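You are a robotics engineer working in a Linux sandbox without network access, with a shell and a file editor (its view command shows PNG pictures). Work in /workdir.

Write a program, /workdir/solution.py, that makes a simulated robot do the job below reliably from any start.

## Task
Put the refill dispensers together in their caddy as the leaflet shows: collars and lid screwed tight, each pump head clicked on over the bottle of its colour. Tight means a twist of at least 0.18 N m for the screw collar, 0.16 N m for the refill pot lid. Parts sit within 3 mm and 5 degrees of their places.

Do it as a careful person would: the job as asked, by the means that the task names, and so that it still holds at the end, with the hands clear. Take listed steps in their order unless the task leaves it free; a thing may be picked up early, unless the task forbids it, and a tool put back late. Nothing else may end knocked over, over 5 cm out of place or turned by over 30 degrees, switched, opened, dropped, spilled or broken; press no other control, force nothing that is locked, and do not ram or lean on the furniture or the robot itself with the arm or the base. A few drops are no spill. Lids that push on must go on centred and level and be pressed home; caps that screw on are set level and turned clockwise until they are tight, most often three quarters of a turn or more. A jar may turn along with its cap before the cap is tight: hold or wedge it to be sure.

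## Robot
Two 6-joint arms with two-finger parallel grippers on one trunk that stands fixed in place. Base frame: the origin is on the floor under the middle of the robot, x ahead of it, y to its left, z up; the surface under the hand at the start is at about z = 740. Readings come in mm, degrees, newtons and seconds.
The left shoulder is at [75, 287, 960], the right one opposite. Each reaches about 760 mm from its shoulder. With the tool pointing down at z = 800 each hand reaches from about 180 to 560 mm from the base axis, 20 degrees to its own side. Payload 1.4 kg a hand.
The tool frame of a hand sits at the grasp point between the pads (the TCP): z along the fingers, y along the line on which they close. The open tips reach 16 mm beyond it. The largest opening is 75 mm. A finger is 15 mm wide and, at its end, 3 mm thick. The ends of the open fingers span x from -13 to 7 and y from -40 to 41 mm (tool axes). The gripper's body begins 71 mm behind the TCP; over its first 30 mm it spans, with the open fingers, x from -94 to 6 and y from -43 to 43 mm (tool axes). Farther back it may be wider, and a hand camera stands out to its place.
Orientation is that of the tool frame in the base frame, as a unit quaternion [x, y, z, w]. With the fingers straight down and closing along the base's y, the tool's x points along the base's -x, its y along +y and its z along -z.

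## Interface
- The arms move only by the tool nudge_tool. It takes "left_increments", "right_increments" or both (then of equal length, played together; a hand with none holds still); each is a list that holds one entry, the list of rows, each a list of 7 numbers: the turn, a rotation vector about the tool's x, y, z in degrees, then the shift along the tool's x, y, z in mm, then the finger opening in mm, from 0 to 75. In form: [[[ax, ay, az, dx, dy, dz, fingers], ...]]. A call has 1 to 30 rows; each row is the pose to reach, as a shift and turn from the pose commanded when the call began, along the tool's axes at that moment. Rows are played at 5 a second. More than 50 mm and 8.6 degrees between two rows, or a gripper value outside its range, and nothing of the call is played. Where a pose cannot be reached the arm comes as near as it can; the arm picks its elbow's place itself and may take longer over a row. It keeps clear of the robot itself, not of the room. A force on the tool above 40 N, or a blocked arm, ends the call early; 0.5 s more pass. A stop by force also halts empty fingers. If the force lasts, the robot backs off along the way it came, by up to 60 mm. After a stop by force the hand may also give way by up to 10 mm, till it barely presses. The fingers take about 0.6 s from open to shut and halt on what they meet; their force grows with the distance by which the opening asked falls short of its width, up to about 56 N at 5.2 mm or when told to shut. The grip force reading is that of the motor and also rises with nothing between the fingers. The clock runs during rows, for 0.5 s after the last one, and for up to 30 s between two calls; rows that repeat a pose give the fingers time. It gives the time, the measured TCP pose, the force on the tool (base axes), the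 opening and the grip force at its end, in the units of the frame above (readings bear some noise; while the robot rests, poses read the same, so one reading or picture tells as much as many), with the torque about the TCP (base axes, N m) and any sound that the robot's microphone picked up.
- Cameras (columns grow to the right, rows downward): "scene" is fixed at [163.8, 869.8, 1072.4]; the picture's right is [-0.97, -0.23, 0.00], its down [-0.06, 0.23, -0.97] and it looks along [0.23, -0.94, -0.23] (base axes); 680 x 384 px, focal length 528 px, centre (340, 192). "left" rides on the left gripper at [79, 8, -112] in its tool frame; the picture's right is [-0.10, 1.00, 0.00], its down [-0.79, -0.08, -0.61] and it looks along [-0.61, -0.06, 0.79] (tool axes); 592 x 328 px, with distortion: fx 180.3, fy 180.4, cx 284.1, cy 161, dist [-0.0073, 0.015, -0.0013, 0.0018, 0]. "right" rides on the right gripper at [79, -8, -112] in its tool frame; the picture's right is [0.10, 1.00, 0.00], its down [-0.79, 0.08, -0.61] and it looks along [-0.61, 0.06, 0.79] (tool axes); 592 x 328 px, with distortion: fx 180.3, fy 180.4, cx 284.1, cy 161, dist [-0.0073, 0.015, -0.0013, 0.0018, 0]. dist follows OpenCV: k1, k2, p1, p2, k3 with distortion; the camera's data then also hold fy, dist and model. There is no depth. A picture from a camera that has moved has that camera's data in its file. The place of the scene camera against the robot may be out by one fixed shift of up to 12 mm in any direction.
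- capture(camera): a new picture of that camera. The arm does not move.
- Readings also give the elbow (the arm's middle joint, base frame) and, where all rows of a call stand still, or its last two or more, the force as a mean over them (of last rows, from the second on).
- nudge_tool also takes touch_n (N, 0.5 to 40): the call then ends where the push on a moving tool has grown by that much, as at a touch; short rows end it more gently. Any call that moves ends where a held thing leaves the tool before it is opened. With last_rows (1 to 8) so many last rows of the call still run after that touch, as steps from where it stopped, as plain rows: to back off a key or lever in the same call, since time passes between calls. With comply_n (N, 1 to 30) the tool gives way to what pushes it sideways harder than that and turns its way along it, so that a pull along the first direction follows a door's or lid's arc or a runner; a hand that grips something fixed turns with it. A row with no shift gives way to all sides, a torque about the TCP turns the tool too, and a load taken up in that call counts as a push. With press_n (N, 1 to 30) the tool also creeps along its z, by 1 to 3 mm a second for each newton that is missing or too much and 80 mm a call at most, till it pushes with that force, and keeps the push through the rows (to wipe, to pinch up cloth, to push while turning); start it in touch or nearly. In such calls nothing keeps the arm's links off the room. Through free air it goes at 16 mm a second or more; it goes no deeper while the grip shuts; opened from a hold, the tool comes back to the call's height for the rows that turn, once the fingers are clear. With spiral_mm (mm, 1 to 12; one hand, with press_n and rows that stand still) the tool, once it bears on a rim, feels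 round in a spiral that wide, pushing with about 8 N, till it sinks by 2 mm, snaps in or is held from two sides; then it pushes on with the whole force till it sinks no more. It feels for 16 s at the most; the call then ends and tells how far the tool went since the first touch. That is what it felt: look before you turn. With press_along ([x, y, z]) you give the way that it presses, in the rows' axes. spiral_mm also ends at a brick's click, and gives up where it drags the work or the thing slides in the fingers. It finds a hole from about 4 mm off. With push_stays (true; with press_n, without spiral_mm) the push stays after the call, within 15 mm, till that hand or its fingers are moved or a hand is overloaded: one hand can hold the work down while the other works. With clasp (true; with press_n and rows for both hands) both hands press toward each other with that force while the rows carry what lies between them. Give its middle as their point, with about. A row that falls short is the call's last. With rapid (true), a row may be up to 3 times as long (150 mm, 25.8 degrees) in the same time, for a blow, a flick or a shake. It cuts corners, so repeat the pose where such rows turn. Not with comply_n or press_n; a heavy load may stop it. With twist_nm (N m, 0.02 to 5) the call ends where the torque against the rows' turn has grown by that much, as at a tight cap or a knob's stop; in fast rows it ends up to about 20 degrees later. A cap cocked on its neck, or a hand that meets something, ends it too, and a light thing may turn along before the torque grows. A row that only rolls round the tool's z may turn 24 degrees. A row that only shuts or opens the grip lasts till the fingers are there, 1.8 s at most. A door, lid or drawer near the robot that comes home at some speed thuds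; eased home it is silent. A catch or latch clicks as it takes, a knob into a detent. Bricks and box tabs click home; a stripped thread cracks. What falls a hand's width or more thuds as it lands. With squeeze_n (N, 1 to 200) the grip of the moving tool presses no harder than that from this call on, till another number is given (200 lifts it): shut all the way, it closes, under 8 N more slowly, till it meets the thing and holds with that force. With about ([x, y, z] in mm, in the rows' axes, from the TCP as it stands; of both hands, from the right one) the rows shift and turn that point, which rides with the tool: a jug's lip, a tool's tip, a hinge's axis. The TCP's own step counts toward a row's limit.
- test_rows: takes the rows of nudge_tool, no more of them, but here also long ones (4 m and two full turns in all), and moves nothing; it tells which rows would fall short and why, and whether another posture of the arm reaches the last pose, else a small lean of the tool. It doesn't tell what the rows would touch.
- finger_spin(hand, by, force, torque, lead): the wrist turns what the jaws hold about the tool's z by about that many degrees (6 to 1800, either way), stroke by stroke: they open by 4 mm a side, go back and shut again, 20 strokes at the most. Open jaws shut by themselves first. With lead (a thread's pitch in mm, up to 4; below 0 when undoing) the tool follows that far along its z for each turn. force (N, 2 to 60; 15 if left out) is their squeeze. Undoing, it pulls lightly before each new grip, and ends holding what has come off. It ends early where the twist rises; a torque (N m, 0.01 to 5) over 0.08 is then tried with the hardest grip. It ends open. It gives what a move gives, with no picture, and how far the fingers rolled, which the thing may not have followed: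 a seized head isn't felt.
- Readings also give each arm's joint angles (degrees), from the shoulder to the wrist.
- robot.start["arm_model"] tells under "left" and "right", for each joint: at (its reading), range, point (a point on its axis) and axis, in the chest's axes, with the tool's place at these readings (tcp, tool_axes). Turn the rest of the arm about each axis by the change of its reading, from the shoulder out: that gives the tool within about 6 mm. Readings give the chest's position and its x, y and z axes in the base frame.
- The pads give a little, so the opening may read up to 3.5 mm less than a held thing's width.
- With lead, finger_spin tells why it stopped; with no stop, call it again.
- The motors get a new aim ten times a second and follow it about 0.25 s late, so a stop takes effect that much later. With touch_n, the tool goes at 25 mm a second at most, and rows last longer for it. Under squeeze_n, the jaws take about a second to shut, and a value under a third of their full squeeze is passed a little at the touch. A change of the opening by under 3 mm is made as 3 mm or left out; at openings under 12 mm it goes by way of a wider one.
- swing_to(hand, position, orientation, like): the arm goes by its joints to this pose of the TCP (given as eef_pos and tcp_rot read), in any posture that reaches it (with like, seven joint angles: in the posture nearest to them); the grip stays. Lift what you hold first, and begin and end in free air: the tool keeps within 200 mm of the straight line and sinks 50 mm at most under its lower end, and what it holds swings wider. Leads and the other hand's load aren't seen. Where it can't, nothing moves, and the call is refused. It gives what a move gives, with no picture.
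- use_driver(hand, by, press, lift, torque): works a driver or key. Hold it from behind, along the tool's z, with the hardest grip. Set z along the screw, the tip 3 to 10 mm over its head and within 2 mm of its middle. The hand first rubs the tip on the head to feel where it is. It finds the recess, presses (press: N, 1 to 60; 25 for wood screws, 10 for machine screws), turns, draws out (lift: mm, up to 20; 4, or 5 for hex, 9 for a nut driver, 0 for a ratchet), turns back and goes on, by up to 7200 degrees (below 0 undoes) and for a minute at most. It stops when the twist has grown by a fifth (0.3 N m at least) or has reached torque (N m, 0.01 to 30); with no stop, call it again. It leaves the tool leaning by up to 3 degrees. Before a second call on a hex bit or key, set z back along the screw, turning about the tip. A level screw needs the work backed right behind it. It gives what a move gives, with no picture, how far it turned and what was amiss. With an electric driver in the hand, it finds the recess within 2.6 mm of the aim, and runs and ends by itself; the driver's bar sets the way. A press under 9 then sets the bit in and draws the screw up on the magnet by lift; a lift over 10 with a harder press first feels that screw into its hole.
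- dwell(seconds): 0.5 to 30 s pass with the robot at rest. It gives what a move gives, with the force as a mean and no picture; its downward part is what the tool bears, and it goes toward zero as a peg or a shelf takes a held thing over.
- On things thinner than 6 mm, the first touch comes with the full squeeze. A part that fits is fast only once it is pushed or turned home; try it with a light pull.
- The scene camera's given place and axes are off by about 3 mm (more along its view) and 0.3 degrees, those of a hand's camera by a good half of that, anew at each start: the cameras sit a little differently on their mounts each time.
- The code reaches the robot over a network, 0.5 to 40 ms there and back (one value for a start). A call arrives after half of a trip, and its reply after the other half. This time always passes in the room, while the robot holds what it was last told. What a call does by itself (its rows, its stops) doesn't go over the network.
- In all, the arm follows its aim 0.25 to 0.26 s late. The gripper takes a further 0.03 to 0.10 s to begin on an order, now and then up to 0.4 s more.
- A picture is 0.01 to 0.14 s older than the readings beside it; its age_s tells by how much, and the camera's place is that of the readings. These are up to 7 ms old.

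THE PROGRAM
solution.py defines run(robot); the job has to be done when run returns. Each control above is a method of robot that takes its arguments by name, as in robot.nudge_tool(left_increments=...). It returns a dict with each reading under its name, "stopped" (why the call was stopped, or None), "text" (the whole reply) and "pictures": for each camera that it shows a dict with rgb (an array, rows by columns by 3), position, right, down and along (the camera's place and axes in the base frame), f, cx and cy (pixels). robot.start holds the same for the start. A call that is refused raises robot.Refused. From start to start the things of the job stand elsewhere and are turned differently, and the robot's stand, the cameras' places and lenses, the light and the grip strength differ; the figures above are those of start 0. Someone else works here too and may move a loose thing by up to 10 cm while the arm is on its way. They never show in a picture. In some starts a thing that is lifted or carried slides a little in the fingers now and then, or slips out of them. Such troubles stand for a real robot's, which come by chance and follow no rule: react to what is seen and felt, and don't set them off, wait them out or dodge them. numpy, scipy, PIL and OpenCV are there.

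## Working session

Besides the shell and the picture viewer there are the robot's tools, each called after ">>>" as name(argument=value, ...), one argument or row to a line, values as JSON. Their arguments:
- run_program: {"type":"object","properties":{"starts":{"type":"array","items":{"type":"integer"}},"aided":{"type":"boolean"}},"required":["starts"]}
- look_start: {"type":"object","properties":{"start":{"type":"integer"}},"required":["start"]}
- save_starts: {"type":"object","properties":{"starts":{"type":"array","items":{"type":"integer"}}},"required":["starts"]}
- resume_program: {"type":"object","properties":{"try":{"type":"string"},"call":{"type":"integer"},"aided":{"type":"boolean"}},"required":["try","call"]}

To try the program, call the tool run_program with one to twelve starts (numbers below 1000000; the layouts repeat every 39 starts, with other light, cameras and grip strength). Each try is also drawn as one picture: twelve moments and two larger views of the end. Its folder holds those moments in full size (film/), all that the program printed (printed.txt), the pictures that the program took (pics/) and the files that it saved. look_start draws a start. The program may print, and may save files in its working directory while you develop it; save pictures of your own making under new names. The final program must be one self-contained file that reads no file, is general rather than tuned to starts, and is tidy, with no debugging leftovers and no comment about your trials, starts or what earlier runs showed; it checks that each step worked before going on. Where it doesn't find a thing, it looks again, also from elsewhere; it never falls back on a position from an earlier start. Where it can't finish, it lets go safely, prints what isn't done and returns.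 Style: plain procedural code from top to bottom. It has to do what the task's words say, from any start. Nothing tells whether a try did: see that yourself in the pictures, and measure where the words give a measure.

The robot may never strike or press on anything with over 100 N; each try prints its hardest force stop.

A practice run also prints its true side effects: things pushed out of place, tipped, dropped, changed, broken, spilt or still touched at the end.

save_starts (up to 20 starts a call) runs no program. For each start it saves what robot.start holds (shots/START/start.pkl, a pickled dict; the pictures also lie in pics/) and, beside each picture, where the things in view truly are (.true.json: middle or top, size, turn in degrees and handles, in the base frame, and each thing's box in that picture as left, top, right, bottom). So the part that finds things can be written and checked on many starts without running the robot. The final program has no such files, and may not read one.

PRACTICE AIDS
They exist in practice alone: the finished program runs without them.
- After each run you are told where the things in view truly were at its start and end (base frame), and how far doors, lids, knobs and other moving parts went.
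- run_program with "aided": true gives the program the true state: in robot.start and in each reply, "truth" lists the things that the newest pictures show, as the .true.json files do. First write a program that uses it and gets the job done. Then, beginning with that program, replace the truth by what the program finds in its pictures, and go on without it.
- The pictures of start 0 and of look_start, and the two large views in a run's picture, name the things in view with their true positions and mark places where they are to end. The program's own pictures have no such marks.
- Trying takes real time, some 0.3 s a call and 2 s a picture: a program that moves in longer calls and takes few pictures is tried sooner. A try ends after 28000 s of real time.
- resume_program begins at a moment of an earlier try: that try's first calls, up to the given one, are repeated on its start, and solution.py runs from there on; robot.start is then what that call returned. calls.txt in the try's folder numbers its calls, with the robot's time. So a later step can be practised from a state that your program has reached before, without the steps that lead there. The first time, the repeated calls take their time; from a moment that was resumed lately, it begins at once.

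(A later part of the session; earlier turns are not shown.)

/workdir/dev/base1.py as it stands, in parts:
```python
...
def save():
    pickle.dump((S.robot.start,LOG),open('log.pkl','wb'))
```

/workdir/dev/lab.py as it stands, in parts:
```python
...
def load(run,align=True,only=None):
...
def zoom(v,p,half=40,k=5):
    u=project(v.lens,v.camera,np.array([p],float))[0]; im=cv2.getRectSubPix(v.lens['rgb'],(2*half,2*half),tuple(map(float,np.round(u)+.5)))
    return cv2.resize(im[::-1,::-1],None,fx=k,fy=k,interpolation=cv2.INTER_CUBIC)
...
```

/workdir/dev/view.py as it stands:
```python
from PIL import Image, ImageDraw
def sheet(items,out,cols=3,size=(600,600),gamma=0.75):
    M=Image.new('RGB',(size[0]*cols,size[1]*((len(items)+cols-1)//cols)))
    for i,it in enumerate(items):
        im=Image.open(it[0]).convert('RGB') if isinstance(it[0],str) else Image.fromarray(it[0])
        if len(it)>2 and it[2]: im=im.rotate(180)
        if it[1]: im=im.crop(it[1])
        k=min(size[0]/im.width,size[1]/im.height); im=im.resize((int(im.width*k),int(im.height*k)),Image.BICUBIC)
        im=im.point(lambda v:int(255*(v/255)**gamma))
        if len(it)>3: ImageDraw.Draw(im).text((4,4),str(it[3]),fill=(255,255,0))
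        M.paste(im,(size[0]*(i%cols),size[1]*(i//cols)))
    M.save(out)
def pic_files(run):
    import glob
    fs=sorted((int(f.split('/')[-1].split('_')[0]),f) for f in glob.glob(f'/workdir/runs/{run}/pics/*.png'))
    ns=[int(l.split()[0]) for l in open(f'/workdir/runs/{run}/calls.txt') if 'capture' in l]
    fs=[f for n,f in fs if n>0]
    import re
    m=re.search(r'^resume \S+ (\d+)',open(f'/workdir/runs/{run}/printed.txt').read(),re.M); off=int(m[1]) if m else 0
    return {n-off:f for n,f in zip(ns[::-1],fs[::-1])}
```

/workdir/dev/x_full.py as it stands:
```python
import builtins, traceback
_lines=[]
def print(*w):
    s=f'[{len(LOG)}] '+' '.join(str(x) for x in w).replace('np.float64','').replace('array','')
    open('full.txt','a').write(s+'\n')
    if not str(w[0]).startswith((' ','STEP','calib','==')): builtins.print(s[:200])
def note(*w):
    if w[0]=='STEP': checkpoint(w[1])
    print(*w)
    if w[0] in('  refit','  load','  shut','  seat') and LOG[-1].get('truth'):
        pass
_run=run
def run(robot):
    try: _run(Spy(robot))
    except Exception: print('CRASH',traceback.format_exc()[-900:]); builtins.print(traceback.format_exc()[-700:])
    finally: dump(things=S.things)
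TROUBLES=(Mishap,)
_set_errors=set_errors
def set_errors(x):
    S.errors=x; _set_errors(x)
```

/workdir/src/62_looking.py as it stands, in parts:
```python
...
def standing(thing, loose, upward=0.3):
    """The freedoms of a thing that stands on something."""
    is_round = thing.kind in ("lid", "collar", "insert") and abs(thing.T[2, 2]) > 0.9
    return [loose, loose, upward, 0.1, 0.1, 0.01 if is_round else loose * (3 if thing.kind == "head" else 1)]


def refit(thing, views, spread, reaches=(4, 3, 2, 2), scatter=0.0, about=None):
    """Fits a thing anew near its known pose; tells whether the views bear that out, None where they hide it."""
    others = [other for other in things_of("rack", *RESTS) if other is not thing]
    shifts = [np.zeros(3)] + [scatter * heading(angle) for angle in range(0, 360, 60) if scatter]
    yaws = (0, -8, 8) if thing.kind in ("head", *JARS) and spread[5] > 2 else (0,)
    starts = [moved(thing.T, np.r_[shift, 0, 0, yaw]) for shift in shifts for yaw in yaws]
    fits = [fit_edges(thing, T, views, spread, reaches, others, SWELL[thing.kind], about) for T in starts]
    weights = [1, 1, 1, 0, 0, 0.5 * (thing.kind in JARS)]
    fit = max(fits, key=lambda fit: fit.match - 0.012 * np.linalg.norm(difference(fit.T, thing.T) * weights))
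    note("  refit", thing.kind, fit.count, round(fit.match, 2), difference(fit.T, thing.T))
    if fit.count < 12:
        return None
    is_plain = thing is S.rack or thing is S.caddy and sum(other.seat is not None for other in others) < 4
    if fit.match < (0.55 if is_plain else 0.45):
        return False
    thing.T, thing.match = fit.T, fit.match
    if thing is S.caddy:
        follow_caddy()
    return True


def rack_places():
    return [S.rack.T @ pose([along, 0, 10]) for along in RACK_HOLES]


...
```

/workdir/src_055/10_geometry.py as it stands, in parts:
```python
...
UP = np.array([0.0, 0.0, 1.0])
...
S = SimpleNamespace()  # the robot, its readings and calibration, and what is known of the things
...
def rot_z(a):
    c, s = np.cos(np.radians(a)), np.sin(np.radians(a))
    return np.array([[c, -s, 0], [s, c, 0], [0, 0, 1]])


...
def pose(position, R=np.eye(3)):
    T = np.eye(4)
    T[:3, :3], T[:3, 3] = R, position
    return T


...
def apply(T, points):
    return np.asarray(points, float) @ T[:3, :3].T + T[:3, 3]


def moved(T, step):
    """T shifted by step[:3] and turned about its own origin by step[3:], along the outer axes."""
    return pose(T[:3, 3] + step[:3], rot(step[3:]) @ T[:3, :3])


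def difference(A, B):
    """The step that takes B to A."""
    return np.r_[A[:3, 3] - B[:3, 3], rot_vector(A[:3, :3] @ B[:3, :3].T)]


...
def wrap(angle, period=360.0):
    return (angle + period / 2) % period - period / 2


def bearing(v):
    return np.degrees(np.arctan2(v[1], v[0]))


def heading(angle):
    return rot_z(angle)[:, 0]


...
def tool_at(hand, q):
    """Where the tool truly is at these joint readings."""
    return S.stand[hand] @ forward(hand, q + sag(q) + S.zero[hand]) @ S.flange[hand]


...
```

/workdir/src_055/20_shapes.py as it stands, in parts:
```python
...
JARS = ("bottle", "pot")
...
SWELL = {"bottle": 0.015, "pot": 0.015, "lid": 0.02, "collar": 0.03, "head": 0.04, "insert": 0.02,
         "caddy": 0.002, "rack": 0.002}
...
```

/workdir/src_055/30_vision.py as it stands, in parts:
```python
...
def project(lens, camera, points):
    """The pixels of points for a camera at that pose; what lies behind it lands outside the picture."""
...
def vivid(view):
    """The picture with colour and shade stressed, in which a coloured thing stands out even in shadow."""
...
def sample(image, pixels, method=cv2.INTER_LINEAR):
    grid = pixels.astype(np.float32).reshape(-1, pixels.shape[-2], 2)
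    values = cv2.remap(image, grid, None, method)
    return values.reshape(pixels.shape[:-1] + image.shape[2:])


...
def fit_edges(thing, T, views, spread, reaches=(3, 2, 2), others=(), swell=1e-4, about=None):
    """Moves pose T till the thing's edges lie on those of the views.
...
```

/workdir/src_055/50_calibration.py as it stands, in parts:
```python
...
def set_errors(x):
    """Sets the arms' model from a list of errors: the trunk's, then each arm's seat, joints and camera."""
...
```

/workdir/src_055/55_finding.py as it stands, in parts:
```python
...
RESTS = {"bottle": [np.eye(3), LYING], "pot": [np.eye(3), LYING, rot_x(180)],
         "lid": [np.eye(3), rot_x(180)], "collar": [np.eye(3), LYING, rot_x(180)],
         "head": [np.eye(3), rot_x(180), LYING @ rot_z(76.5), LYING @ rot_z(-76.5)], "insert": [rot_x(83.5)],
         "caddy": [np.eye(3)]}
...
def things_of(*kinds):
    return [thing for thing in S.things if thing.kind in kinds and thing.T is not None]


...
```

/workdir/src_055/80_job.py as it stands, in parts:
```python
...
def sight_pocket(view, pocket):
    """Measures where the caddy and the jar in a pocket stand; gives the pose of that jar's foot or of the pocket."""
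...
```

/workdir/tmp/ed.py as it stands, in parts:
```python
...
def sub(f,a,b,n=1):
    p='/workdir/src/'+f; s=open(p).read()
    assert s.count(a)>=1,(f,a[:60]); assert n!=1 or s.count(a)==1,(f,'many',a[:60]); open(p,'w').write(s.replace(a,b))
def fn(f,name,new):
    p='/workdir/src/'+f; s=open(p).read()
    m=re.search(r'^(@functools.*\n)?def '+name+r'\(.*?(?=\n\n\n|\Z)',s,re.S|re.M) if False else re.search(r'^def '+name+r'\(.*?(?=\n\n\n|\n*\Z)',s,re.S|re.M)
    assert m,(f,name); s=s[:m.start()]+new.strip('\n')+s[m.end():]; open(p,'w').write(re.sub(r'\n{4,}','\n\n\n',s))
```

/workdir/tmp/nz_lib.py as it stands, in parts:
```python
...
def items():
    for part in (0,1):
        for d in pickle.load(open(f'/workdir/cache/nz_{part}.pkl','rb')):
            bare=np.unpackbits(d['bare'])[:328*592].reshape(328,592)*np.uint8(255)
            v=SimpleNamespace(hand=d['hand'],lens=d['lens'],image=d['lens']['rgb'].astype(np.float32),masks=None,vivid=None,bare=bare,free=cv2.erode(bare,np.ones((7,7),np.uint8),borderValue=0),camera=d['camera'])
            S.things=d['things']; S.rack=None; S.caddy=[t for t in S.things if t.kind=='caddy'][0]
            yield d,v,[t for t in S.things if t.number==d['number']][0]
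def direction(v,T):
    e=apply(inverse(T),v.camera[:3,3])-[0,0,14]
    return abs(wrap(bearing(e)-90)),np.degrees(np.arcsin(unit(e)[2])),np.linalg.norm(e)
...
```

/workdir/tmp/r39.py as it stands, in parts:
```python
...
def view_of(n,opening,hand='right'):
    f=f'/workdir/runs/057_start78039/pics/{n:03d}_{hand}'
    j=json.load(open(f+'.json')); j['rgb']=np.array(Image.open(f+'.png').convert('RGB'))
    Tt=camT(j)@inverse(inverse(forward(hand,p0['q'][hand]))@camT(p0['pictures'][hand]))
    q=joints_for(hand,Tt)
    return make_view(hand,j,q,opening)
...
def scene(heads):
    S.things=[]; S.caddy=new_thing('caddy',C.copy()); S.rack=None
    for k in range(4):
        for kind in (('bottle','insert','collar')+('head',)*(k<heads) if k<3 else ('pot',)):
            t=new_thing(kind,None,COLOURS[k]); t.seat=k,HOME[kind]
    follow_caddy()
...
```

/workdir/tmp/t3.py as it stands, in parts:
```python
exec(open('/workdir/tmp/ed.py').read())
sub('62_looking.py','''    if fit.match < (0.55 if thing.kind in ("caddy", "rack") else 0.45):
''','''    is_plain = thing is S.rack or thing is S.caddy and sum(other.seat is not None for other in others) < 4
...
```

View /workdir/tmp/a.png

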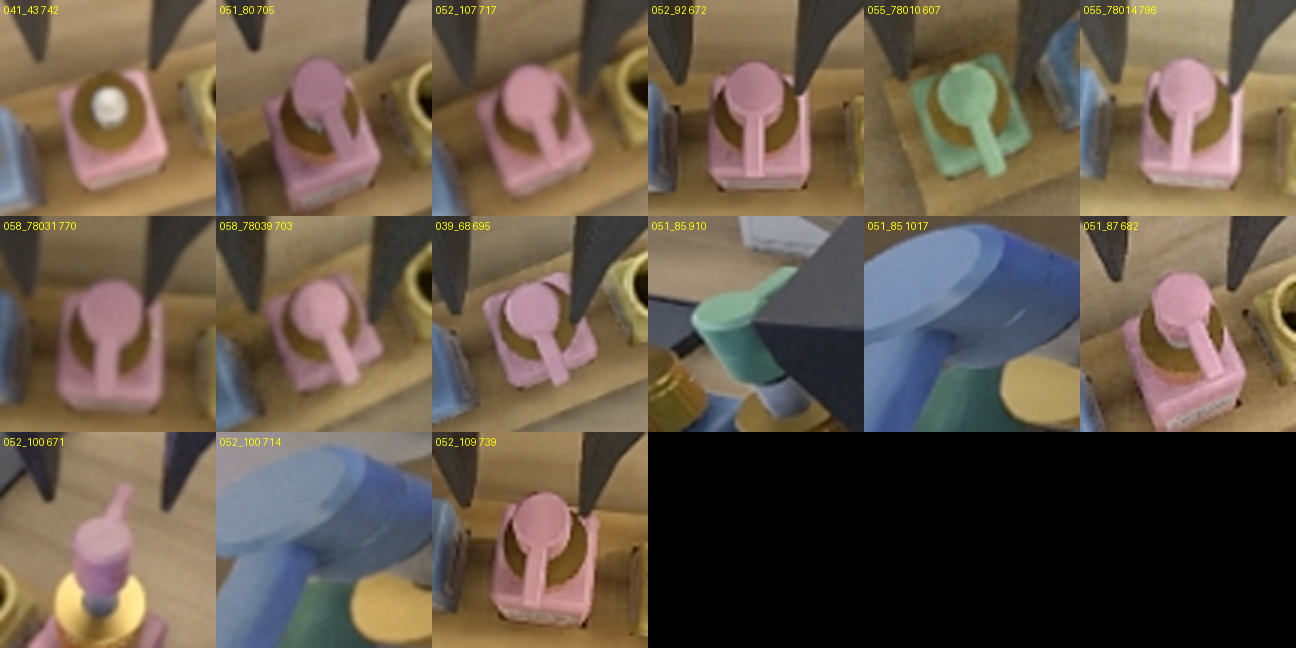

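```bash
cd /workdir && export OMP_NUM_THREADS=1 OPENBLAS_NUM_THREADS=1; cat > tmp/nz3.py <<'E'
exec(open('/workdir/dev/lab.py').read())
rows=[]
for f in sorted(glob.glob('/workdir/runs/0*/log.pkl')):
    run=f.split('/')[-2]
    if int(run[:3])<39: continue
    try: D=pickle.load(open(f,'rb'))
    except Exception: continue
    if D['errors'] is None: continue
    S.zero={};S.stand={};S.flange={}; set_errors(D['errors'])
    C=[l for l in D['log'] if l['call']=='capture' and l.get('things')]
    for a0,a,b in zip(C,C[1:],C[2:]):
        for t,u in zip(a['things'],b['things']):
            if t[1]=='head' and t[4] is None and u[4] is not None and t[3] is not None and t[3][2,2]>0.9:
                h=a['args']['camera']; T=tool_at(h,a['q'][h]); after=T@u[4]
                def true(l,T):
                    hs=[x for x in l.get('truth') or [] if x['name']=='pump head' and np.hypot(*(x['centre'][:2]-T[:2,3]))<45]
                    return min(hs,key=lambda x:np.hypot(*(x['centre'][:2]-T[:2,3])))['yaw'] if hs else np.nan
                y0,y1=true(a0,t[3]),true(a,t[3]); off=wrap(bearing(t[3][:,1])-bearing(T[:,1])-90,180)
                rows.append((run,a['n'],t[2],off,wrap(bearing(after[:,0])-bearing(t[3][:,0])),wrap(y1-y0),wrap(bearing(t[3][:,0])-y1),wrap(bearing(after[:,0])-y1)))
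R=np.array([r[3:] for r in rows]); print(len(R),np.isfinite(R[:,2]).sum())
print('change by fit',np.percentile(abs(R[:,1]),[50,90,97,100]))
m=np.isfinite(R[:,2]); print('true change',np.percentile(abs(R[m,2]),[50,90,97,100]))
print('err before',R[m,3].mean(),R[m,3].std(),'after',R[m,4].mean(),R[m,4].std())
for r in rows:
    if abs(r[4])>3.5 or abs(r[5])>3 or abs(r[6])>5 or abs(r[7])>5: print(r[:3],np.round(r[3:],1))
E
python3 tmp/nz3.py; sed -n '/^def grips/,/^def is_endwise/p' src/65_grips.py
```

```text
295 168
change by fit [ 0.98  4.37  6.43 26.23]
true change [ 1.  3.  4. 16.]
err before -0.24015589234953794 2.5679998565293833 after -0.24578676275903025 3.2192979413158844
('039_start28', 690, 'pink') [ 9.2  8.3  3.  -1.5  6.9]
('039_start33', 559, 'green') [-6.9 -6.5 -3.   2.8 -3.7]
('039_start33', 578, 'green') [-7.9 -4.3 -1.   1.5 -2.8]
('039_start35', 594, 'green') [-25.1  -6.4   4.   -3.   -9.4]
('041_start15', 575, 'green') [-8.1 -4.  -1.  -0.  -4.1]
('041_start28', 629, 'blue') [-3.   4.6  0.   1.5  6.1]
('041_start40', 597, 'green') [ 8.  -4.  -2.   1.9 -2.1]
('041_start40', 684, 'pink') [ 0.  -3.6 -3.   2.1 -1.5]
('041_start41', 711, 'blue') [-25.1  -8.9   0.    1.2  -7.8]
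('041_start43', 722, 'pink') [25.4 -5.7 -7.   5.9  0.3]
('041_start46', 739, 'pink') [ 8.   6.4  5.  -6.   0.3]
('041_start47', 587, 'blue') [-25.   -1.4  16.  -16.3 -17.7]
('049_start53', 613, 'green') [25.1  6.   0.  -0.3  5.7]
('049_start53', 673, 'blue') [24.5  5.   4.  -5.5 -0.5]
('049_start53', 703, 'blue') [24.8  5.3  2.  -5.   0.3]
('049_start59', 720, 'green') [24.9  4.4  3.  -4.6 -0.2]
('049_start61', 591, 'green') [ 7.9  5.9  2.  -1.3  4.6]
('049_start63', 577, 'green') [-7.9 -3.5 -2.   2.8 -0.8]
('050_start64', 585, 'green') [24.9  4.8  3.  -2.2  2.5]
('050_start64', 623, 'blue') [-35.1 -26.2  -5.   15.2 -11.1]
('050_start66', 728, 'pink') [-7.8  4.6  5.  -5.2 -0.5]
('050_start74', 624, 'green') [-25.1 -14.6   0.    1.2 -13.5]
('050_start75', 706, 'pink') [-29.6  -4.8  -4.    0.6  -4.3]
('051_start81', 640, 'blue') [ 8.2 -4.   nan  nan  nan]
('051_start82', 630, 'pink') [25.  -4.7  nan  nan  nan]
('051_start83', 579, 'green') [-8.1  4.6  nan  nan  nan]
('051_start85', 918, 'pink') [8.1 6.4 nan nan nan]
('051_start91', 623, 'blue') [7.9 6.4 nan nan nan]
('052_start100', 566, 'green') [7.9 7.4 nan nan nan]
('052_start100', 650, 'pink') [ -8.  -16.3   nan   nan   nan]
('052_start105', 604, 'blue') [25.   4.9  nan  nan  nan]
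('052_start92', 645, 'pink') [-0.  6. nan nan nan]
('052_start95', 700, 'blue') [24.9  4.9  nan  nan  nan]
('052_start98', 585, 'blue') [25.   4.3  nan  nan  nan]
('052_start99', 589, 'blue') [-0.4 -3.6  nan  nan  nan]
('055_start78008', 588, 'blue') [-25.1  -4.    nan   nan   nan]
('055_start78013', 600, 'blue') [ 7.7 15.2  nan  nan  nan]
('055_start78014', 698, 'green') [8.  6.2 nan nan nan]
('055_start78016', 651, 'blue') [25.1  4.   nan  nan  nan]
('058_start78017', 738, 'pink') [-8.   4.9  0.  -0.1  4.9]
('058_start78031', 658, 'blue') [ -8.3 -17.4   0.   -2.  -19.4]
('058_start78039', 682, 'pink') [24.8  3.6  3.  -4.3 -0.7]
def grips(kind, rolls):
    """The grips on a kind of thing, as the hand's yaw, pitch and roll in the thing's frame."""
    yaws = {"caddy": (90, 270), "head": (65, 90, 115, 262, 270, 278) + ENDWISE}.get(kind, range(0, 360, PERIOD[kind]))
    low, high = {"caddy": (7.5, 45), "insert": (-45, 60)}.get(kind, (-180, 180))
    return itertools.product(yaws, np.arange(low, high, 7.5), rolls)


def is_endwise(kind, yaw):
```

```bash
cd /workdir && export OMP_NUM_THREADS=1 OPENBLAS_NUM_THREADS=1; cat > tmp/nz4.py <<'E'
exec(open('/workdir/tmp/nz_lib.py').read())
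def streak_of(head, view, shade=0.15, sig=30):
    turns = np.arange(-82, 83, 2)
    top = np.array([radius * heading(angle) for angle in range(0, 360, 45) for radius in (2, 5)]) + 17 * UP
    spokes = np.array([heading(turn - 90) for turn in turns])[:, None] * np.arange(15, 25)[:, None] + 14 * UP
    own, seen = (sample(vivid(view), project(view.lens, view.camera, apply(head.T, points))) for points in (top, spokes))
    alike = np.exp(-(((seen - np.median(own, 0)) * [1, 1, 1, shade] / sig) ** 2).sum(2)).mean(1)
    streak = np.convolve(alike[11:-11] - np.maximum(alike[:-22], alike[22:]), np.ones(5) / 5, "same")
    return turns[11 + streak.argmax()], streak.max()
R=[]; part=int(sys.argv[1]); rng=np.random.default_rng(part)
for i,(d,v,h) in enumerate(items()):
    az,el,dist=direction(v,h.T)
    if i%2!=part or not(d['first'] or az<70 and 35<el<70 and dist>130): continue
    seat=h.T
    for off in (0,rng.choice([-1,1])*rng.uniform(10,30)):
        h.T=seat@pose([0,0,0],rot_z(off))
        ok=refit(h,[v],[0.5,0.5,3,1,1,6]) and h.match>0.55; old=difference(h.T,seat)[5]; z0=difference(h.T,seat)[2]
        t,s=streak_of(h,v); T=h.T@pose([0,0,0],rot_z(t)); row=[i,d['first'],off,np.nan if d['truth'] is None else d['truth'],bool(ok),old,s,difference(T,seat)[5]]
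        for sp in (2,6):
            h.T=T; ok2=refit(h,[v],[0.5,0.5,1,1,1,sp]); row+=[difference(h.T,seat)[5] if ok2 else np.nan]
        R.append(row+[z0,difference(h.T,seat)[2]])
np.save(f'/workdir/cache/nz4_{part}.npy',np.array(R,float))
E
(python3 tmp/nz4.py 0 & python3 tmp/nz4.py 1; wait); cat > tmp/nz5.py <<'E'
import numpy as np
np.set_printoptions(precision=1,suppress=True,linewidth=200)
R=np.vstack([np.load(f'/workdir/cache/nz4_{p}.npy') for p in (0,1)])
for first in (1,0):
  for name,m in (('as is',R[:,2]==0),('offset',R[:,2]!=0)):
    m=m&(R[:,1]==first); ok=m&(R[:,4]==1); sure=ok&(R[:,6]>0.45); t=sure&np.isfinite(R[:,3])
    print('first' if first else 'behind',name,m.sum(),'seen',ok.sum(),'sure',sure.sum(),'with truth',t.sum())
    for c,n in ((5,'old'),(7,'colour'),(8,'sp2'),(9,'sp6')):
        e=R[t,c]-R[t,3]; print('    ',n,'sd %.2f'%np.nanstd(e),np.nanpercentile(abs(e),[50,90,99,100]),np.isnan(e).sum())
print(R[(R[:,4]==1)&(R[:,6]>0.45)&(abs(R[:,8]-np.nan_to_num(R[:,3]))>3.5)])
E
python3 tmp/nz5.py
```

```text
first as is 225 seen 224 sure 213 with truth 114
     old sd 0.98 [0.6 1.6 2.8 3. ] 0
     colour sd 1.75 [0.7 2.2 6.4 6.5] 0
     sp2 sd 0.84 [0.5 1.2 2.5 2.9] 0
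     sp6 sd 0.93 [0.5 1.4 2.6 3.1] 0
first offset 225 seen 223 sure 211 with truth 113
     old sd 16.49 [14.4 27.  44.1 46.9] 0
     colour sd 1.75 [0.7 2.3 6.3 7. ] 0
     sp2 sd 0.85 [0.5 1.3 2.6 2.8] 0
     sp6 sd 0.92 [0.5 1.4 2.8 3.1] 0
behind as is 311 seen 309 sure 305 with truth 188
     old sd 1.13 [0.7 1.9 3.5 4.8] 0
     colour sd 1.43 [0.9 2.4 3.8 5.6] 0
     sp2 sd 1.00 [0.7 1.7 3.1 3.5] 0
     sp6 sd 1.12 [0.7 2.  3.7 4.9] 0
behind offset 311 seen 302 sure 298 with truth 184
     old sd 17.57 [15.1 29.5 37.9 39.7] 0
     colour sd 1.46 [1.  2.4 3.6 3.9] 0
     sp2 sd 1.01 [0.7 1.8 2.9 3.4] 0
     sp6 sd 1.04 [0.7 2.1 3.2 3.8] 0
[[260.    1.    0.    nan   1.    1.7   0.5   9.7   3.6   1.9   2.5   2.6]
 [260.    1.   10.3   nan   1.    1.9   0.5   9.9   3.9   1.9   2.4   2.5]
 [850.    1.    0.    nan   1.   10.9   0.7  12.9  11.6  11.5   0.5   0.5]
 [850.    1.   26.3   nan   1.   11.2   0.7  13.2  11.7  11.4   0.5   0.5]
 [870.    1.   24.5   nan   1.   22.4   0.9   2.4   3.5   3.6   1.8   1.7]
 [325.    0.    0.    nan   1.    4.5   0.5   0.5   4.    4.6   0.9   0.9]
 [325.    0.   13.    nan   1.    4.4   0.5   0.4   4.    4.6   0.9   0.9]
 [839.    0.   17.1   nan   1.    0.8   0.7  -3.2  -4.2   0.6  -1.1  -1.2]
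 [853.    0.    0.    nan   1.    3.6   0.8   3.6   4.1   4.1   5.2   5.4]
 [853.    0.  -29.3   nan   1.  -24.    0.8   4.    4.3   4.1   5.6   5.7]]
```

```bash
cd /workdir && export OMP_NUM_THREADS=1 OPENBLAS_NUM_THREADS=1; python3 - <<'E'
exec(open('/workdir/tmp/ed.py').read())
import inspect; print(inspect.signature(sub))
E
cat tmp/ed.py; cat > tmp/nz6.py <<'E'
exec(open('/workdir/dev/lab.py').read())
note=lambda *w:None
rows=[]; part=int(sys.argv[1])
def refit2(thing,views,spread,yaws,wy,scatter=1.5):
    others = [other for other in things_of("rack", *RESTS) if other is not thing]
    shifts = [np.zeros(3)] + [scatter * heading(angle) for angle in range(0, 360, 60) if scatter]
    fits={y:[fit_edges(thing, moved(thing.T, np.r_[s, 0, 0, y]), views, spread, (4,3,2,2), others, SWELL['head']) for s in shifts] for y in (0,-8,8)}
    out=[]
    for ys,w in ((yaws,0),((0,),0),(yaws,0.5),(yaws,1),((0,),1)):
        fit=max((f for y in ys for f in fits[y]),key=lambda fit: fit.match - 0.012 * np.linalg.norm(difference(fit.T, thing.T) * [1,1,1,0,0,w]))
        out.append(fit.T if fit.count>=12 and fit.match>=0.45 else thing.T)
    return out
for f in sorted(glob.glob('/workdir/runs/0*/log.pkl'))[part::2]:
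    run=f.split('/')[-2]
    if int(run[:3])<39: continue
    try: D=pickle.load(open(f,'rb'))
    except Exception: continue
    if D['errors'] is None: continue
    C=[l for l in D['log'] if l['call']=='capture' and l.get('things')]; want={}
    for a,b in zip(C,C[1:]):
        for t,u in zip(a['things'],b['things']):
            if t[1]=='head' and t[4] is None and u[4] is not None and t[3] is not None and t[3][2,2]>0.9: want[a['n']]=t[0]
    if not want: continue
    D,V=load(run,False,list(want))
    for v in V:
        S.things=[SimpleNamespace(number=t[0],kind=t[1],colour=t[2],T=t[3],held=None,seat=t[5],match=1) for t in v.things if t[3] is not None]; S.rack=None
        h=[t for t in S.things if t.number==want[v.n]][0]
        hs=[x for x in v.truth or [] if x['name']=='pump head' and np.hypot(*(x['centre'][:2]-h.T[:2,3]))<45]
        y=min(hs,key=lambda x:np.hypot(*(x['centre'][:2]-h.T[:2,3])))['yaw'] if hs else np.nan
        Ts=refit2(h,[v],standing(h,1.5),(0,-8,8),0)
        rows.append([wrap(bearing(T[:,0])-y) for T in [h.T]+Ts]+[wrap(bearing(T[:,0])-bearing(h.T[:,0])) for T in Ts]+[np.linalg.norm((T-Ts[0])[:2,3]) for T in Ts])
np.save(f'/workdir/cache/nz6_{part}.npy',np.array(rows))
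E
(python3 tmp/nz6.py 0 & python3 tmp/nz6.py 1; wait); python3 - <<'E'
import numpy as np
np.set_printoptions(precision=2,suppress=True,linewidth=200)
R=np.vstack([np.load(f'/workdir/cache/nz6_{p}.npy') for p in (0,1)])
print('none, now, single, w.5, w1, single w1'); print(np.nanstd(R[:,:6],0),np.nanmedian(abs(R[:,:6]),0),(abs(R[:,:6])>2.5).sum(0),(abs(R[:,:6])>7).sum(0)); print((abs(R[:,6:11])>8).sum(0),np.percentile(R[:,11:],[50,95,100],axis=0))
E
```

```text
(f, a, b, n=1)
import re
def sub(f,a,b,n=1):
    p='/workdir/src/'+f; s=open(p).read()
    assert s.count(a)>=1,(f,a[:60]); assert n!=1 or s.count(a)==1,(f,'many',a[:60]); open(p,'w').write(s.replace(a,b))
def fn(f,name,new):
    p='/workdir/src/'+f; s=open(p).read()
    m=re.search(r'^(@functools.*\n)?def '+name+r'\(.*?(?=\n\n\n|\Z)',s,re.S|re.M) if False else re.search(r'^def '+name+r'\(.*?(?=\n\n\n|\n*\Z)',s,re.S|re.M)
    assert m,(f,name); s=s[:m.start()]+new.strip('\n')+s[m.end():]; open(p,'w').write(re.sub(r'\n{4,}','\n\n\n',s))
none, now, single, w.5, w1, single w1
[2.57 3.9  3.26 2.93 2.58 2.89] [1.23 1.15 1.15 1.19 1.16 1.16] [31 32 18 26 24 18] [2 6 2 2 2 2]
[7 2 3 1 2] [[0.   0.07 0.   0.   0.08]
 [0.   0.4  0.21 0.31 0.46]
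 [0.   2.87 1.18 1.18 2.87]]
```

```bash
cd /workdir && export OMP_NUM_THREADS=1 OPENBLAS_NUM_THREADS=1; grep -n "refit(\|resight(" src/*.py | grep -v "caddy\|def " | cut -c1-170; python3 - <<'E'
exec(open('/workdir/tmp/ed.py').read())
sub('62_looking.py','''    yaws = (0, -8, 8) if thing.kind in ("head", *JARS) and spread[5] > 2 else (0,)
''','''    yaws = (0, -8, 8) if thing.kind in JARS and spread[5] > 2 or thing.kind == "head" and spread[5] > 5 else (0,)
''')
sub('62_looking.py','''def rack_places():''','''def fit_nozzle(head, view):
    """Turns an upright head's pose to where a streak of its colour leads out from it; tells whether one is seen."""
    turns = np.arange(-82, 83, 2)
    top = np.array([radius * heading(angle) for angle in range(0, 360, 45) for radius in (2, 5)]) + 17 * UP
    spokes = np.array([heading(turn - 90) for turn in turns])[:, None] * np.arange(15, 25)[:, None] + 14 * UP
    own, seen = (sample(vivid(view), project(view.lens, view.camera, apply(head.T, part))) for part in (top, spokes))
    alike = np.exp(-(((seen - np.median(own, 0)) * [1, 1, 1, 0.15] / 30) ** 2).sum(2)).mean(1)
    streak = np.convolve(alike[11:-11] - np.maximum(alike[:-22], alike[22:]), np.ones(5) / 5, "same")
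    note("  nozzle", turns[11 + streak.argmax()], round(streak.max(), 2))
    if streak.max() < 0.45:
        return False
    head.T = head.T @ pose([0, 0, 0], rot_z(turns[11 + streak.argmax()]))
    return refit(head, [view], [0.5, 0.5, 1, 1, 1, 2])


def rack_places():''')
E
sed -n '/^def check_seat/,/^def place_caddy/p' src/80_job.py;  sed -n '/^def click_on/,/^def next_of/p' src/80_job.py | head -8
```

```text
src/62_looking.py:86:        if refit(rack, views[-1:], [4, 4, 1, 0.2, 0.2, 2], (6, 4, 3, 2, 2), 6):
src/62_looking.py:92:            return refit(thing, views, [0.3, 1.5, 0.3, 0.1, 0.1, 0.01], (3, 2, 2), about=sight)
src/62_looking.py:94:    return refit(thing, views, standing(thing, loose, 1.5 if is_grazing else 0.3), reaches, scatter)
src/62_looking.py:114:        if in_rack(thing) and resight(thing, views[-1:], 3, scatter=4):
src/70_handling.py:63:        if resight(thing, views[-1:], 4, reaches) is False or not in_rack(thing) and resight(thing, views, 2) is False:
src/70_handling.py:77:        refit(thing, [look(hand)], [3, 3, 0.3, 0.1, 0.1, 0.2], scatter=4.5)
src/70_handling.py:79:        refit(thing, [look(hand)], standing(thing, 0.4 if in_rack(thing) else 1.5), scatter=5 if miss[2] > 6 else 1.5)
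src/80_job.py:29:        if is_telling and refit(part, [view], standing(part, 1)):
src/80_job.py:109:        seen = refit(thing, [view], [0.5, 0.5, 3, 1, 1, standing(thing, 2)[5]]) and thing.match > 0.55
def check_seat(thing, pocket, height):
    """Looks, if need be also from elsewhere, whether a part sits at this height in its pocket; gives its turn there."""
    thing.seat = pocket, height
    follow_caddy()
    for angle, allowed in ((None, 3.2), (0, 3.2), (50, 5)):
        view = look(S.working) if angle is None else look_at(centre(thing), 170, parts_in(pocket), slant(angle))
        sight_pocket(view, pocket)
        seat = thing.T
        seen = refit(thing, [view], [0.5, 0.5, 3, 1, 1, standing(thing, 2)[5]]) and thing.match > 0.55
        miss, thing.T = difference(thing.T, seat), seat
        note("  seat", seen, miss)
        if seen and abs(miss[2]) < allowed:
            return miss[5]
    thing.seat = None
    raise Mishap("it does not sit in its place")


def place_caddy():
def click_on(head, pocket):
    """Clicks a head on and turns it till its nozzle points to the caddy's front."""
    for allowed in (2.5, 2.8, 3.1, 3.5):
        askew = set_in(head, pocket)
        if abs(askew) < allowed:
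            return
        options = stances(head, [(0, head.T)], True, True)
        if not options:
```

```bash
cd /workdir && export OMP_NUM_THREADS=1 OPENBLAS_NUM_THREADS=1; sed -n '/^def caddy_places/,$p' src/65_grips.py; python3 - <<'E'
exec(open('/workdir/tmp/nz_lib.py').read())
R=np.vstack([np.load(f'/workdir/cache/nz4_{p}.npy') for p in (0,1)])
weak={int(r[0]):r for r in R if r[1]==0 and r[2]==0 and (r[4]==0 or r[6]<0.55)}
Y=[]; it=[]
for i,(d,v,h) in enumerate(items()):
    if d['first']: Y.append(bearing(S.caddy.T[:,0]))
    if i in weak: it.append((zoom(v,apply(h.T,[0,-5,10]),36,3),None,False,f"{weak[i][4]:.0f} {weak[i][6]:.2f} "+"%d %d %d"%direction(v,h.T)))
print(np.histogram(Y,np.arange(-180,181,30))[0]); sheet(it,'/workdir/tmp/a.png',6,(216,216),.6)
E
```

```text
def caddy_places():
    """Places (cost, pose) for the caddy at which both hands can work on it."""
    room, places = room_map(S.caddy), []
    spots = np.array(list(itertools.product(range(300, 481, 15), range(-150, 166, 15))), float)
    for yaw in range(0, 181, 10):
        pockets = spots[:, None] + np.outer(POCKETS, heading(yaw)[:2])
        left, right = (np.linalg.norm(pockets - shoulder(hand)[:2], axis=2) for hand in SIDE)
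        costs = (np.maximum(np.c_[right[:, :3] - 400, left[:, :3] - 460, left[:, 3] - 420], 0) ** 2).sum(1) / 40 ** 2
        costs += (np.maximum(320 - pockets[..., 0], 0) ** 2).sum(1) / 25 ** 2 + 2 * np.cos(np.radians(yaw)) ** 2
        gaps = room_for("caddy", rot_z(yaw), spots, room)
        costs += (np.maximum(35 - gaps, 0) / 14) ** 2
        places += [(cost, pose([*spot, TABLE], rot_z(yaw))) for cost, spot, gap in zip(costs, spots, gaps) if gap > 11]
    return sorted(places, key=lambda place: place[0])[:10]
[  0   0   0   0   0   0   0   6 191  28   0   0]
```

View /workdir/tmp/a.png

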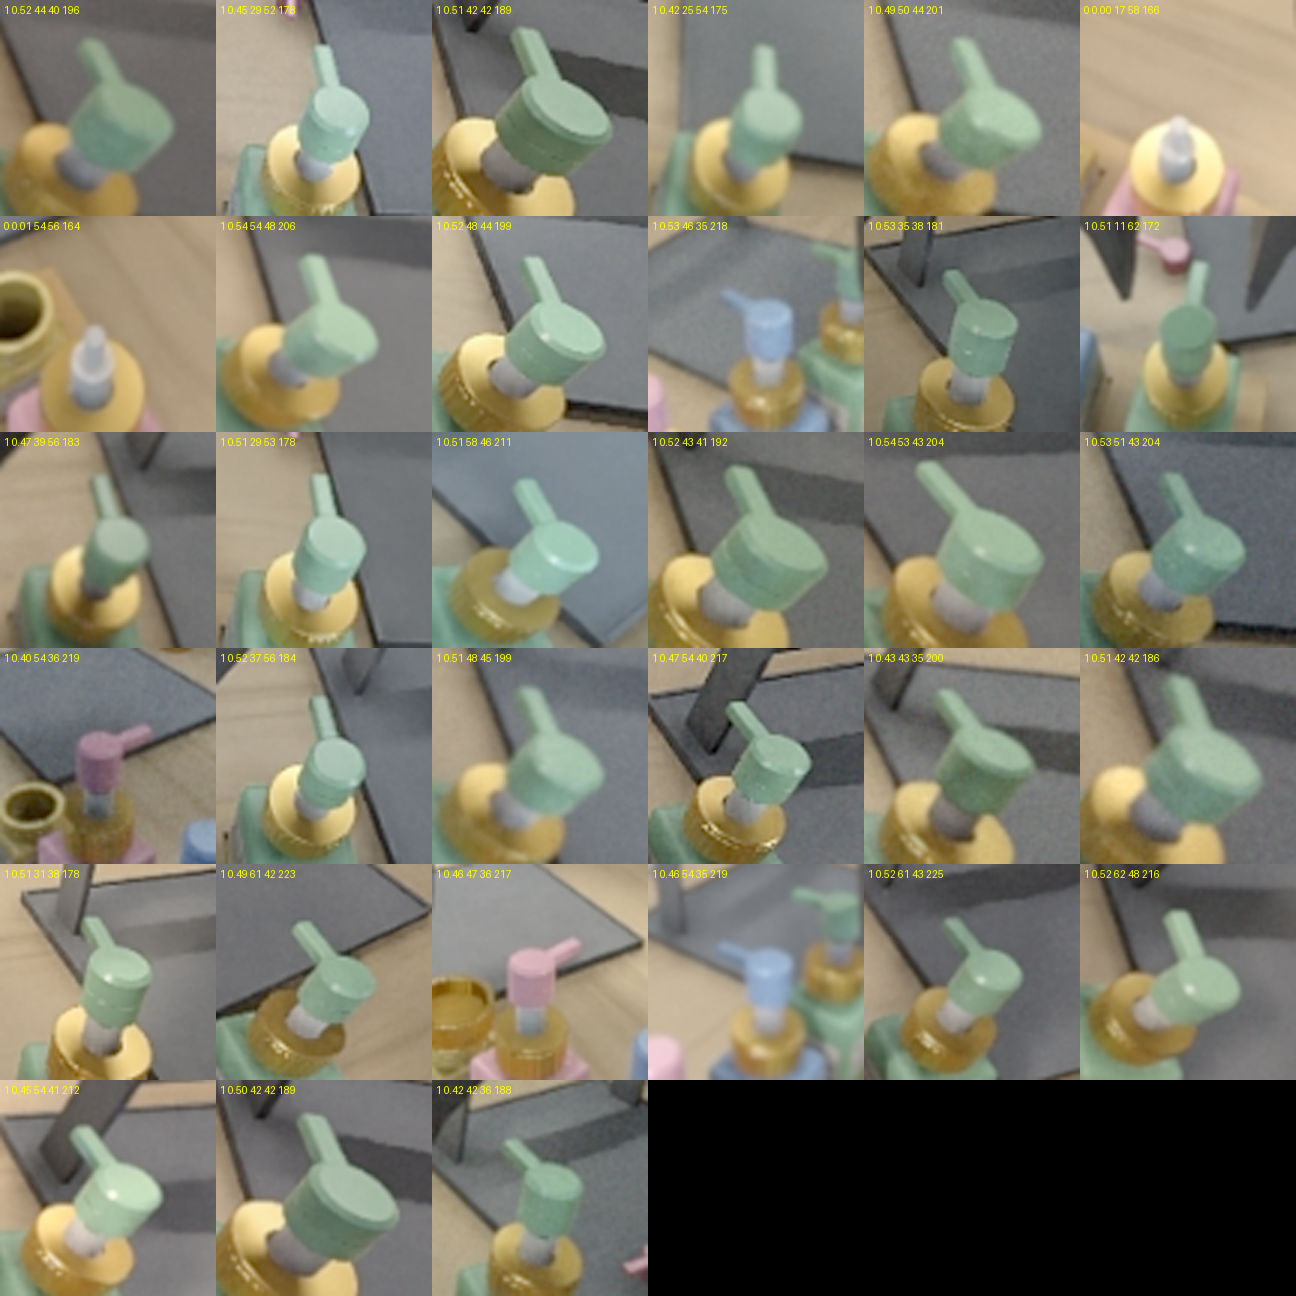

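```bash
cd /workdir && export OMP_NUM_THREADS=1 OPENBLAS_NUM_THREADS=1; cat > tmp/nz7.py <<'E'
exec(open('/workdir/tmp/nz_lib.py').read())
P=[(0.15,None),(0.15,0.5),(0.15,0.65),(0.15,0.8),(0.3,0.65),(0,0.65)]
R=[]; rng=np.random.default_rng(0)
turns = np.arange(-82, 83, 2)
top = np.array([radius * heading(angle) for angle in range(0, 360, 45) for radius in (2, 5)]) + 17 * UP
spokes = np.array([heading(turn - 90) for turn in turns])[:, None] * np.arange(15, 25)[:, None] + 14 * UP
for d,v,h in items():
    if not d['ok'] or d['match']<0.55: continue
    off=rng.uniform(-25,25); f=difference(d['fit'],h.T)[5]
    T=d['fit']@pose([0,0,0],rot_z(off-f)); ref=d['truth'] if d['truth'] is not None else f if d['first'] else 0
    row=[d['first'],*direction(v,h.T)]
    own, seen = (sample(vivid(v), project(v.lens, v.camera, apply(T, p))) for p in (top, spokes))
    for shade,k in P:
        un=np.linalg.norm((seen - np.median(own, 0)) * [1, 1, 1, shade],axis=2)
        alike=np.exp(-(un/(30 if k is None else k*np.median(un)+3))**2).mean(1)
        s=np.convolve(alike[11:-11] - np.maximum(alike[:-22], alike[22:]), np.ones(5) / 5, "same")
        row+=[turns[11+s.argmax()]+off-ref,s.max()]
    R.append(row)
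R=np.array(R)
for name,m in (('first',R[:,0]==1),('behind',(R[:,1]<70)&(R[:,2]<70)&(R[:,2]>35)&(R[:,3]>130)),('above',R[:,2]>=70)):
    print(name,m.sum())
    for i,p in enumerate(P):
        e=abs(R[m,4+2*i]); s=R[m,5+2*i]
        print('  ',p,[(th,int((s>th).sum()),int(((s>th)&(e>7)).sum())) for th in (-9,0.3,0.4,0.45,0.5)],np.percentile(s,[0,2,10]))
E
python3 tmp/nz7.py
```

```text
first 224
   (0.15, None) [(-9, 224, 2), (0.3, 221, 2), (0.4, 217, 2), (0.45, 212, 2), (0.5, 209, 2)] [0.18 0.35 0.56]
   (0.15, 0.5) [(-9, 224, 4), (0.3, 223, 4), (0.4, 220, 4), (0.45, 215, 4), (0.5, 212, 3)] [0.25 0.42 0.64]
   (0.15, 0.65) [(-9, 224, 3), (0.3, 223, 3), (0.4, 219, 3), (0.45, 211, 3), (0.5, 207, 2)] [0.25 0.39 0.54]
   (0.15, 0.8) [(-9, 224, 4), (0.3, 222, 4), (0.4, 211, 4), (0.45, 206, 3), (0.5, 191, 1)] [0.24 0.35 0.47]
   (0.3, 0.65) [(-9, 224, 3), (0.3, 223, 3), (0.4, 218, 3), (0.45, 213, 3), (0.5, 207, 2)] [0.28 0.4  0.55]
   (0, 0.65) [(-9, 224, 4), (0.3, 223, 3), (0.4, 219, 3), (0.45, 211, 3), (0.5, 207, 2)] [0.23 0.39 0.54]
behind 433
   (0.15, None) [(-9, 433, 0), (0.3, 433, 0), (0.4, 433, 0), (0.45, 426, 0), (0.5, 415, 0)] [0.41 0.46 0.57]
   (0.15, 0.5) [(-9, 433, 0), (0.3, 433, 0), (0.4, 433, 0), (0.45, 432, 0), (0.5, 431, 0)] [0.45 0.54 0.73]
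   (0.15, 0.65) [(-9, 433, 0), (0.3, 433, 0), (0.4, 424, 0), (0.45, 418, 0), (0.5, 414, 0)] [0.32 0.4  0.66]
   (0.15, 0.8) [(-9, 433, 0), (0.3, 423, 0), (0.4, 414, 0), (0.45, 411, 0), (0.5, 398, 0)] [0.23 0.29 0.54]
   (0.3, 0.65) [(-9, 433, 0), (0.3, 433, 0), (0.4, 427, 0), (0.45, 422, 0), (0.5, 415, 0)] [0.36 0.44 0.67]
   (0, 0.65) [(-9, 433, 0), (0.3, 433, 0), (0.4, 432, 0), (0.45, 431, 0), (0.5, 428, 0)] [0.36 0.54 0.67]
above 40
   (0.15, None) [(-9, 40, 1), (0.3, 37, 1), (0.4, 33, 1), (0.45, 30, 1), (0.5, 29, 1)] [0.18 0.26 0.34]
   (0.15, 0.5) [(-9, 40, 1), (0.3, 39, 1), (0.4, 36, 1), (0.45, 31, 1), (0.5, 29, 1)] [0.25 0.32 0.41]
   (0.15, 0.65) [(-9, 40, 1), (0.3, 39, 1), (0.4, 35, 1), (0.45, 29, 1), (0.5, 27, 0)] [0.25 0.3  0.38]
   (0.15, 0.8) [(-9, 40, 1), (0.3, 38, 1), (0.4, 31, 1), (0.45, 27, 0), (0.5, 27, 0)] [0.24 0.27 0.35]
   (0.3, 0.65) [(-9, 40, 1), (0.3, 39, 1), (0.4, 34, 1), (0.45, 30, 1), (0.5, 27, 0)] [0.28 0.3  0.39]
   (0, 0.65) [(-9, 40, 2), (0.3, 39, 1), (0.4, 35, 1), (0.45, 29, 1), (0.5, 27, 0)] [0.23 0.3  0.39]
```

```bash
cd /workdir && export OMP_NUM_THREADS=1 OPENBLAS_NUM_THREADS=1; python3 - <<'E'
exec(open('/workdir/tmp/ed.py').read())
fn('62_looking.py','fit_nozzle','''
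def fit_nozzle(head, view, contrast):
    """Turns an upright head's pose to the streak of its colour that leads out from it; tells whether one is seen."""
    turns = np.arange(-82, 83, 2)
    top = np.array([radius * heading(angle) for angle in range(0, 360, 45) for radius in (2, 5)]) + 17 * UP
    spokes = np.array([heading(turn - 90) for turn in turns])[:, None] * np.arange(15, 25)[:, None] + 14 * UP
    own, seen = (sample(vivid(view), project(view.lens, view.camera, apply(head.T, part))) for part in (top, spokes))
    unlike = np.linalg.norm((seen - np.median(own, 0)) * [1, 1, 1, 0.15], axis=2)
    alike = np.exp(-(unlike / (np.median(unlike) / 2 + 3)) ** 2).mean(1)
    streak = np.convolve(alike[11:-11] - np.maximum(alike[:-22], alike[22:]), np.ones(5) / 5, "same")
    note("  nozzle", turns[11 + streak.argmax()], round(streak.max(), 2))
    head.T = head.T @ pose([0, 0, 0], rot_z(turns[11 + streak.argmax()]))
    return streak.max() > contrast and refit(head, [view], [0.5, 0.5, 1, 1, 1, 2])
''')
sub('80_job.py','for angle, allowed in ((None, 3.2), (0, 3.2), (50, 5)):','for angle, allowed, contrast in ((None, 3.2, 0.55), (0, 3.2, 0.4), (50, 5, 0.3)):')
sub('80_job.py','''and thing.match > 0.55
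        miss,''','''and thing.match > 0.55
        seen = seen and (thing.kind != "head" or fit_nozzle(thing, view, contrast))
        miss,''')
E
cat > tmp/r39b.py <<'E'
__name__='x'
exec(open('/workdir/tmp/r39.py').read())
for n,op,heads in ((807,35,2),(840,35,3),(825,18,2)):
  for k in (0,1):
    v=view_of(n,op); scene(heads); refit(S.caddy,[v],standing(S.caddy,6),(6,4,3,2,2),6)
    sight_pocket(v,k); h=[t for t in S.things if t.kind=='head' and t.seat[0]==k][0]; seat=h.T
    refit(h,[v],[0.5,0.5,3,1,1,6]); note=print; print(n,k,fit_nozzle(h,v,0.55),difference(h.T,seat)); note=lambda *w:None
E
python3 tmp/r39b.py | grep -v refit; cat > dev/x_askew.py <<'E'
_pick=pick; _rng=np.random.default_rng(int(time.time()*1000)%100000)
def pick(thing,plan):
    _pick(thing,plan)
    if thing.kind=='head' and thing.T[2,2]>0.9:
        a=_rng.choice([-1,1])*_rng.uniform(12,32); print('INJECT',thing.colour,round(a))
        thing.held=thing.held@pose([0,0,0],rot_z(a))
E
python3 dev/build.py dev/dbg.py dev/x_full.py dev/x_askew.py; rm -rf src_059; cp -r src src_059
```

```text
  nozzle 0 0.94
807 0 True [ 0.11 -0.29  1.16 -0.4  -0.   -0.1 ]
  nozzle 20 0.95
807 1 True [-0.06  0.27  1.81 -0.42  0.17 18.02]
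  nozzle 0 0.85
840 0 True [-0.82  0.05  3.09  0.71 -0.12 -0.12]
  nozzle 0 0.58
840 1 True [ 0.03  0.14  1.89 -0.06 -0.29 16.79]
  nozzle 0 0.87
825 0 True [-0.45 -0.05  2.52  0.08  0.57  0.07]
  nozzle 16 0.53
825 1 False [ 0.14  0.23 -0.39  0.28  0.29 15.66]
2437 lines
```

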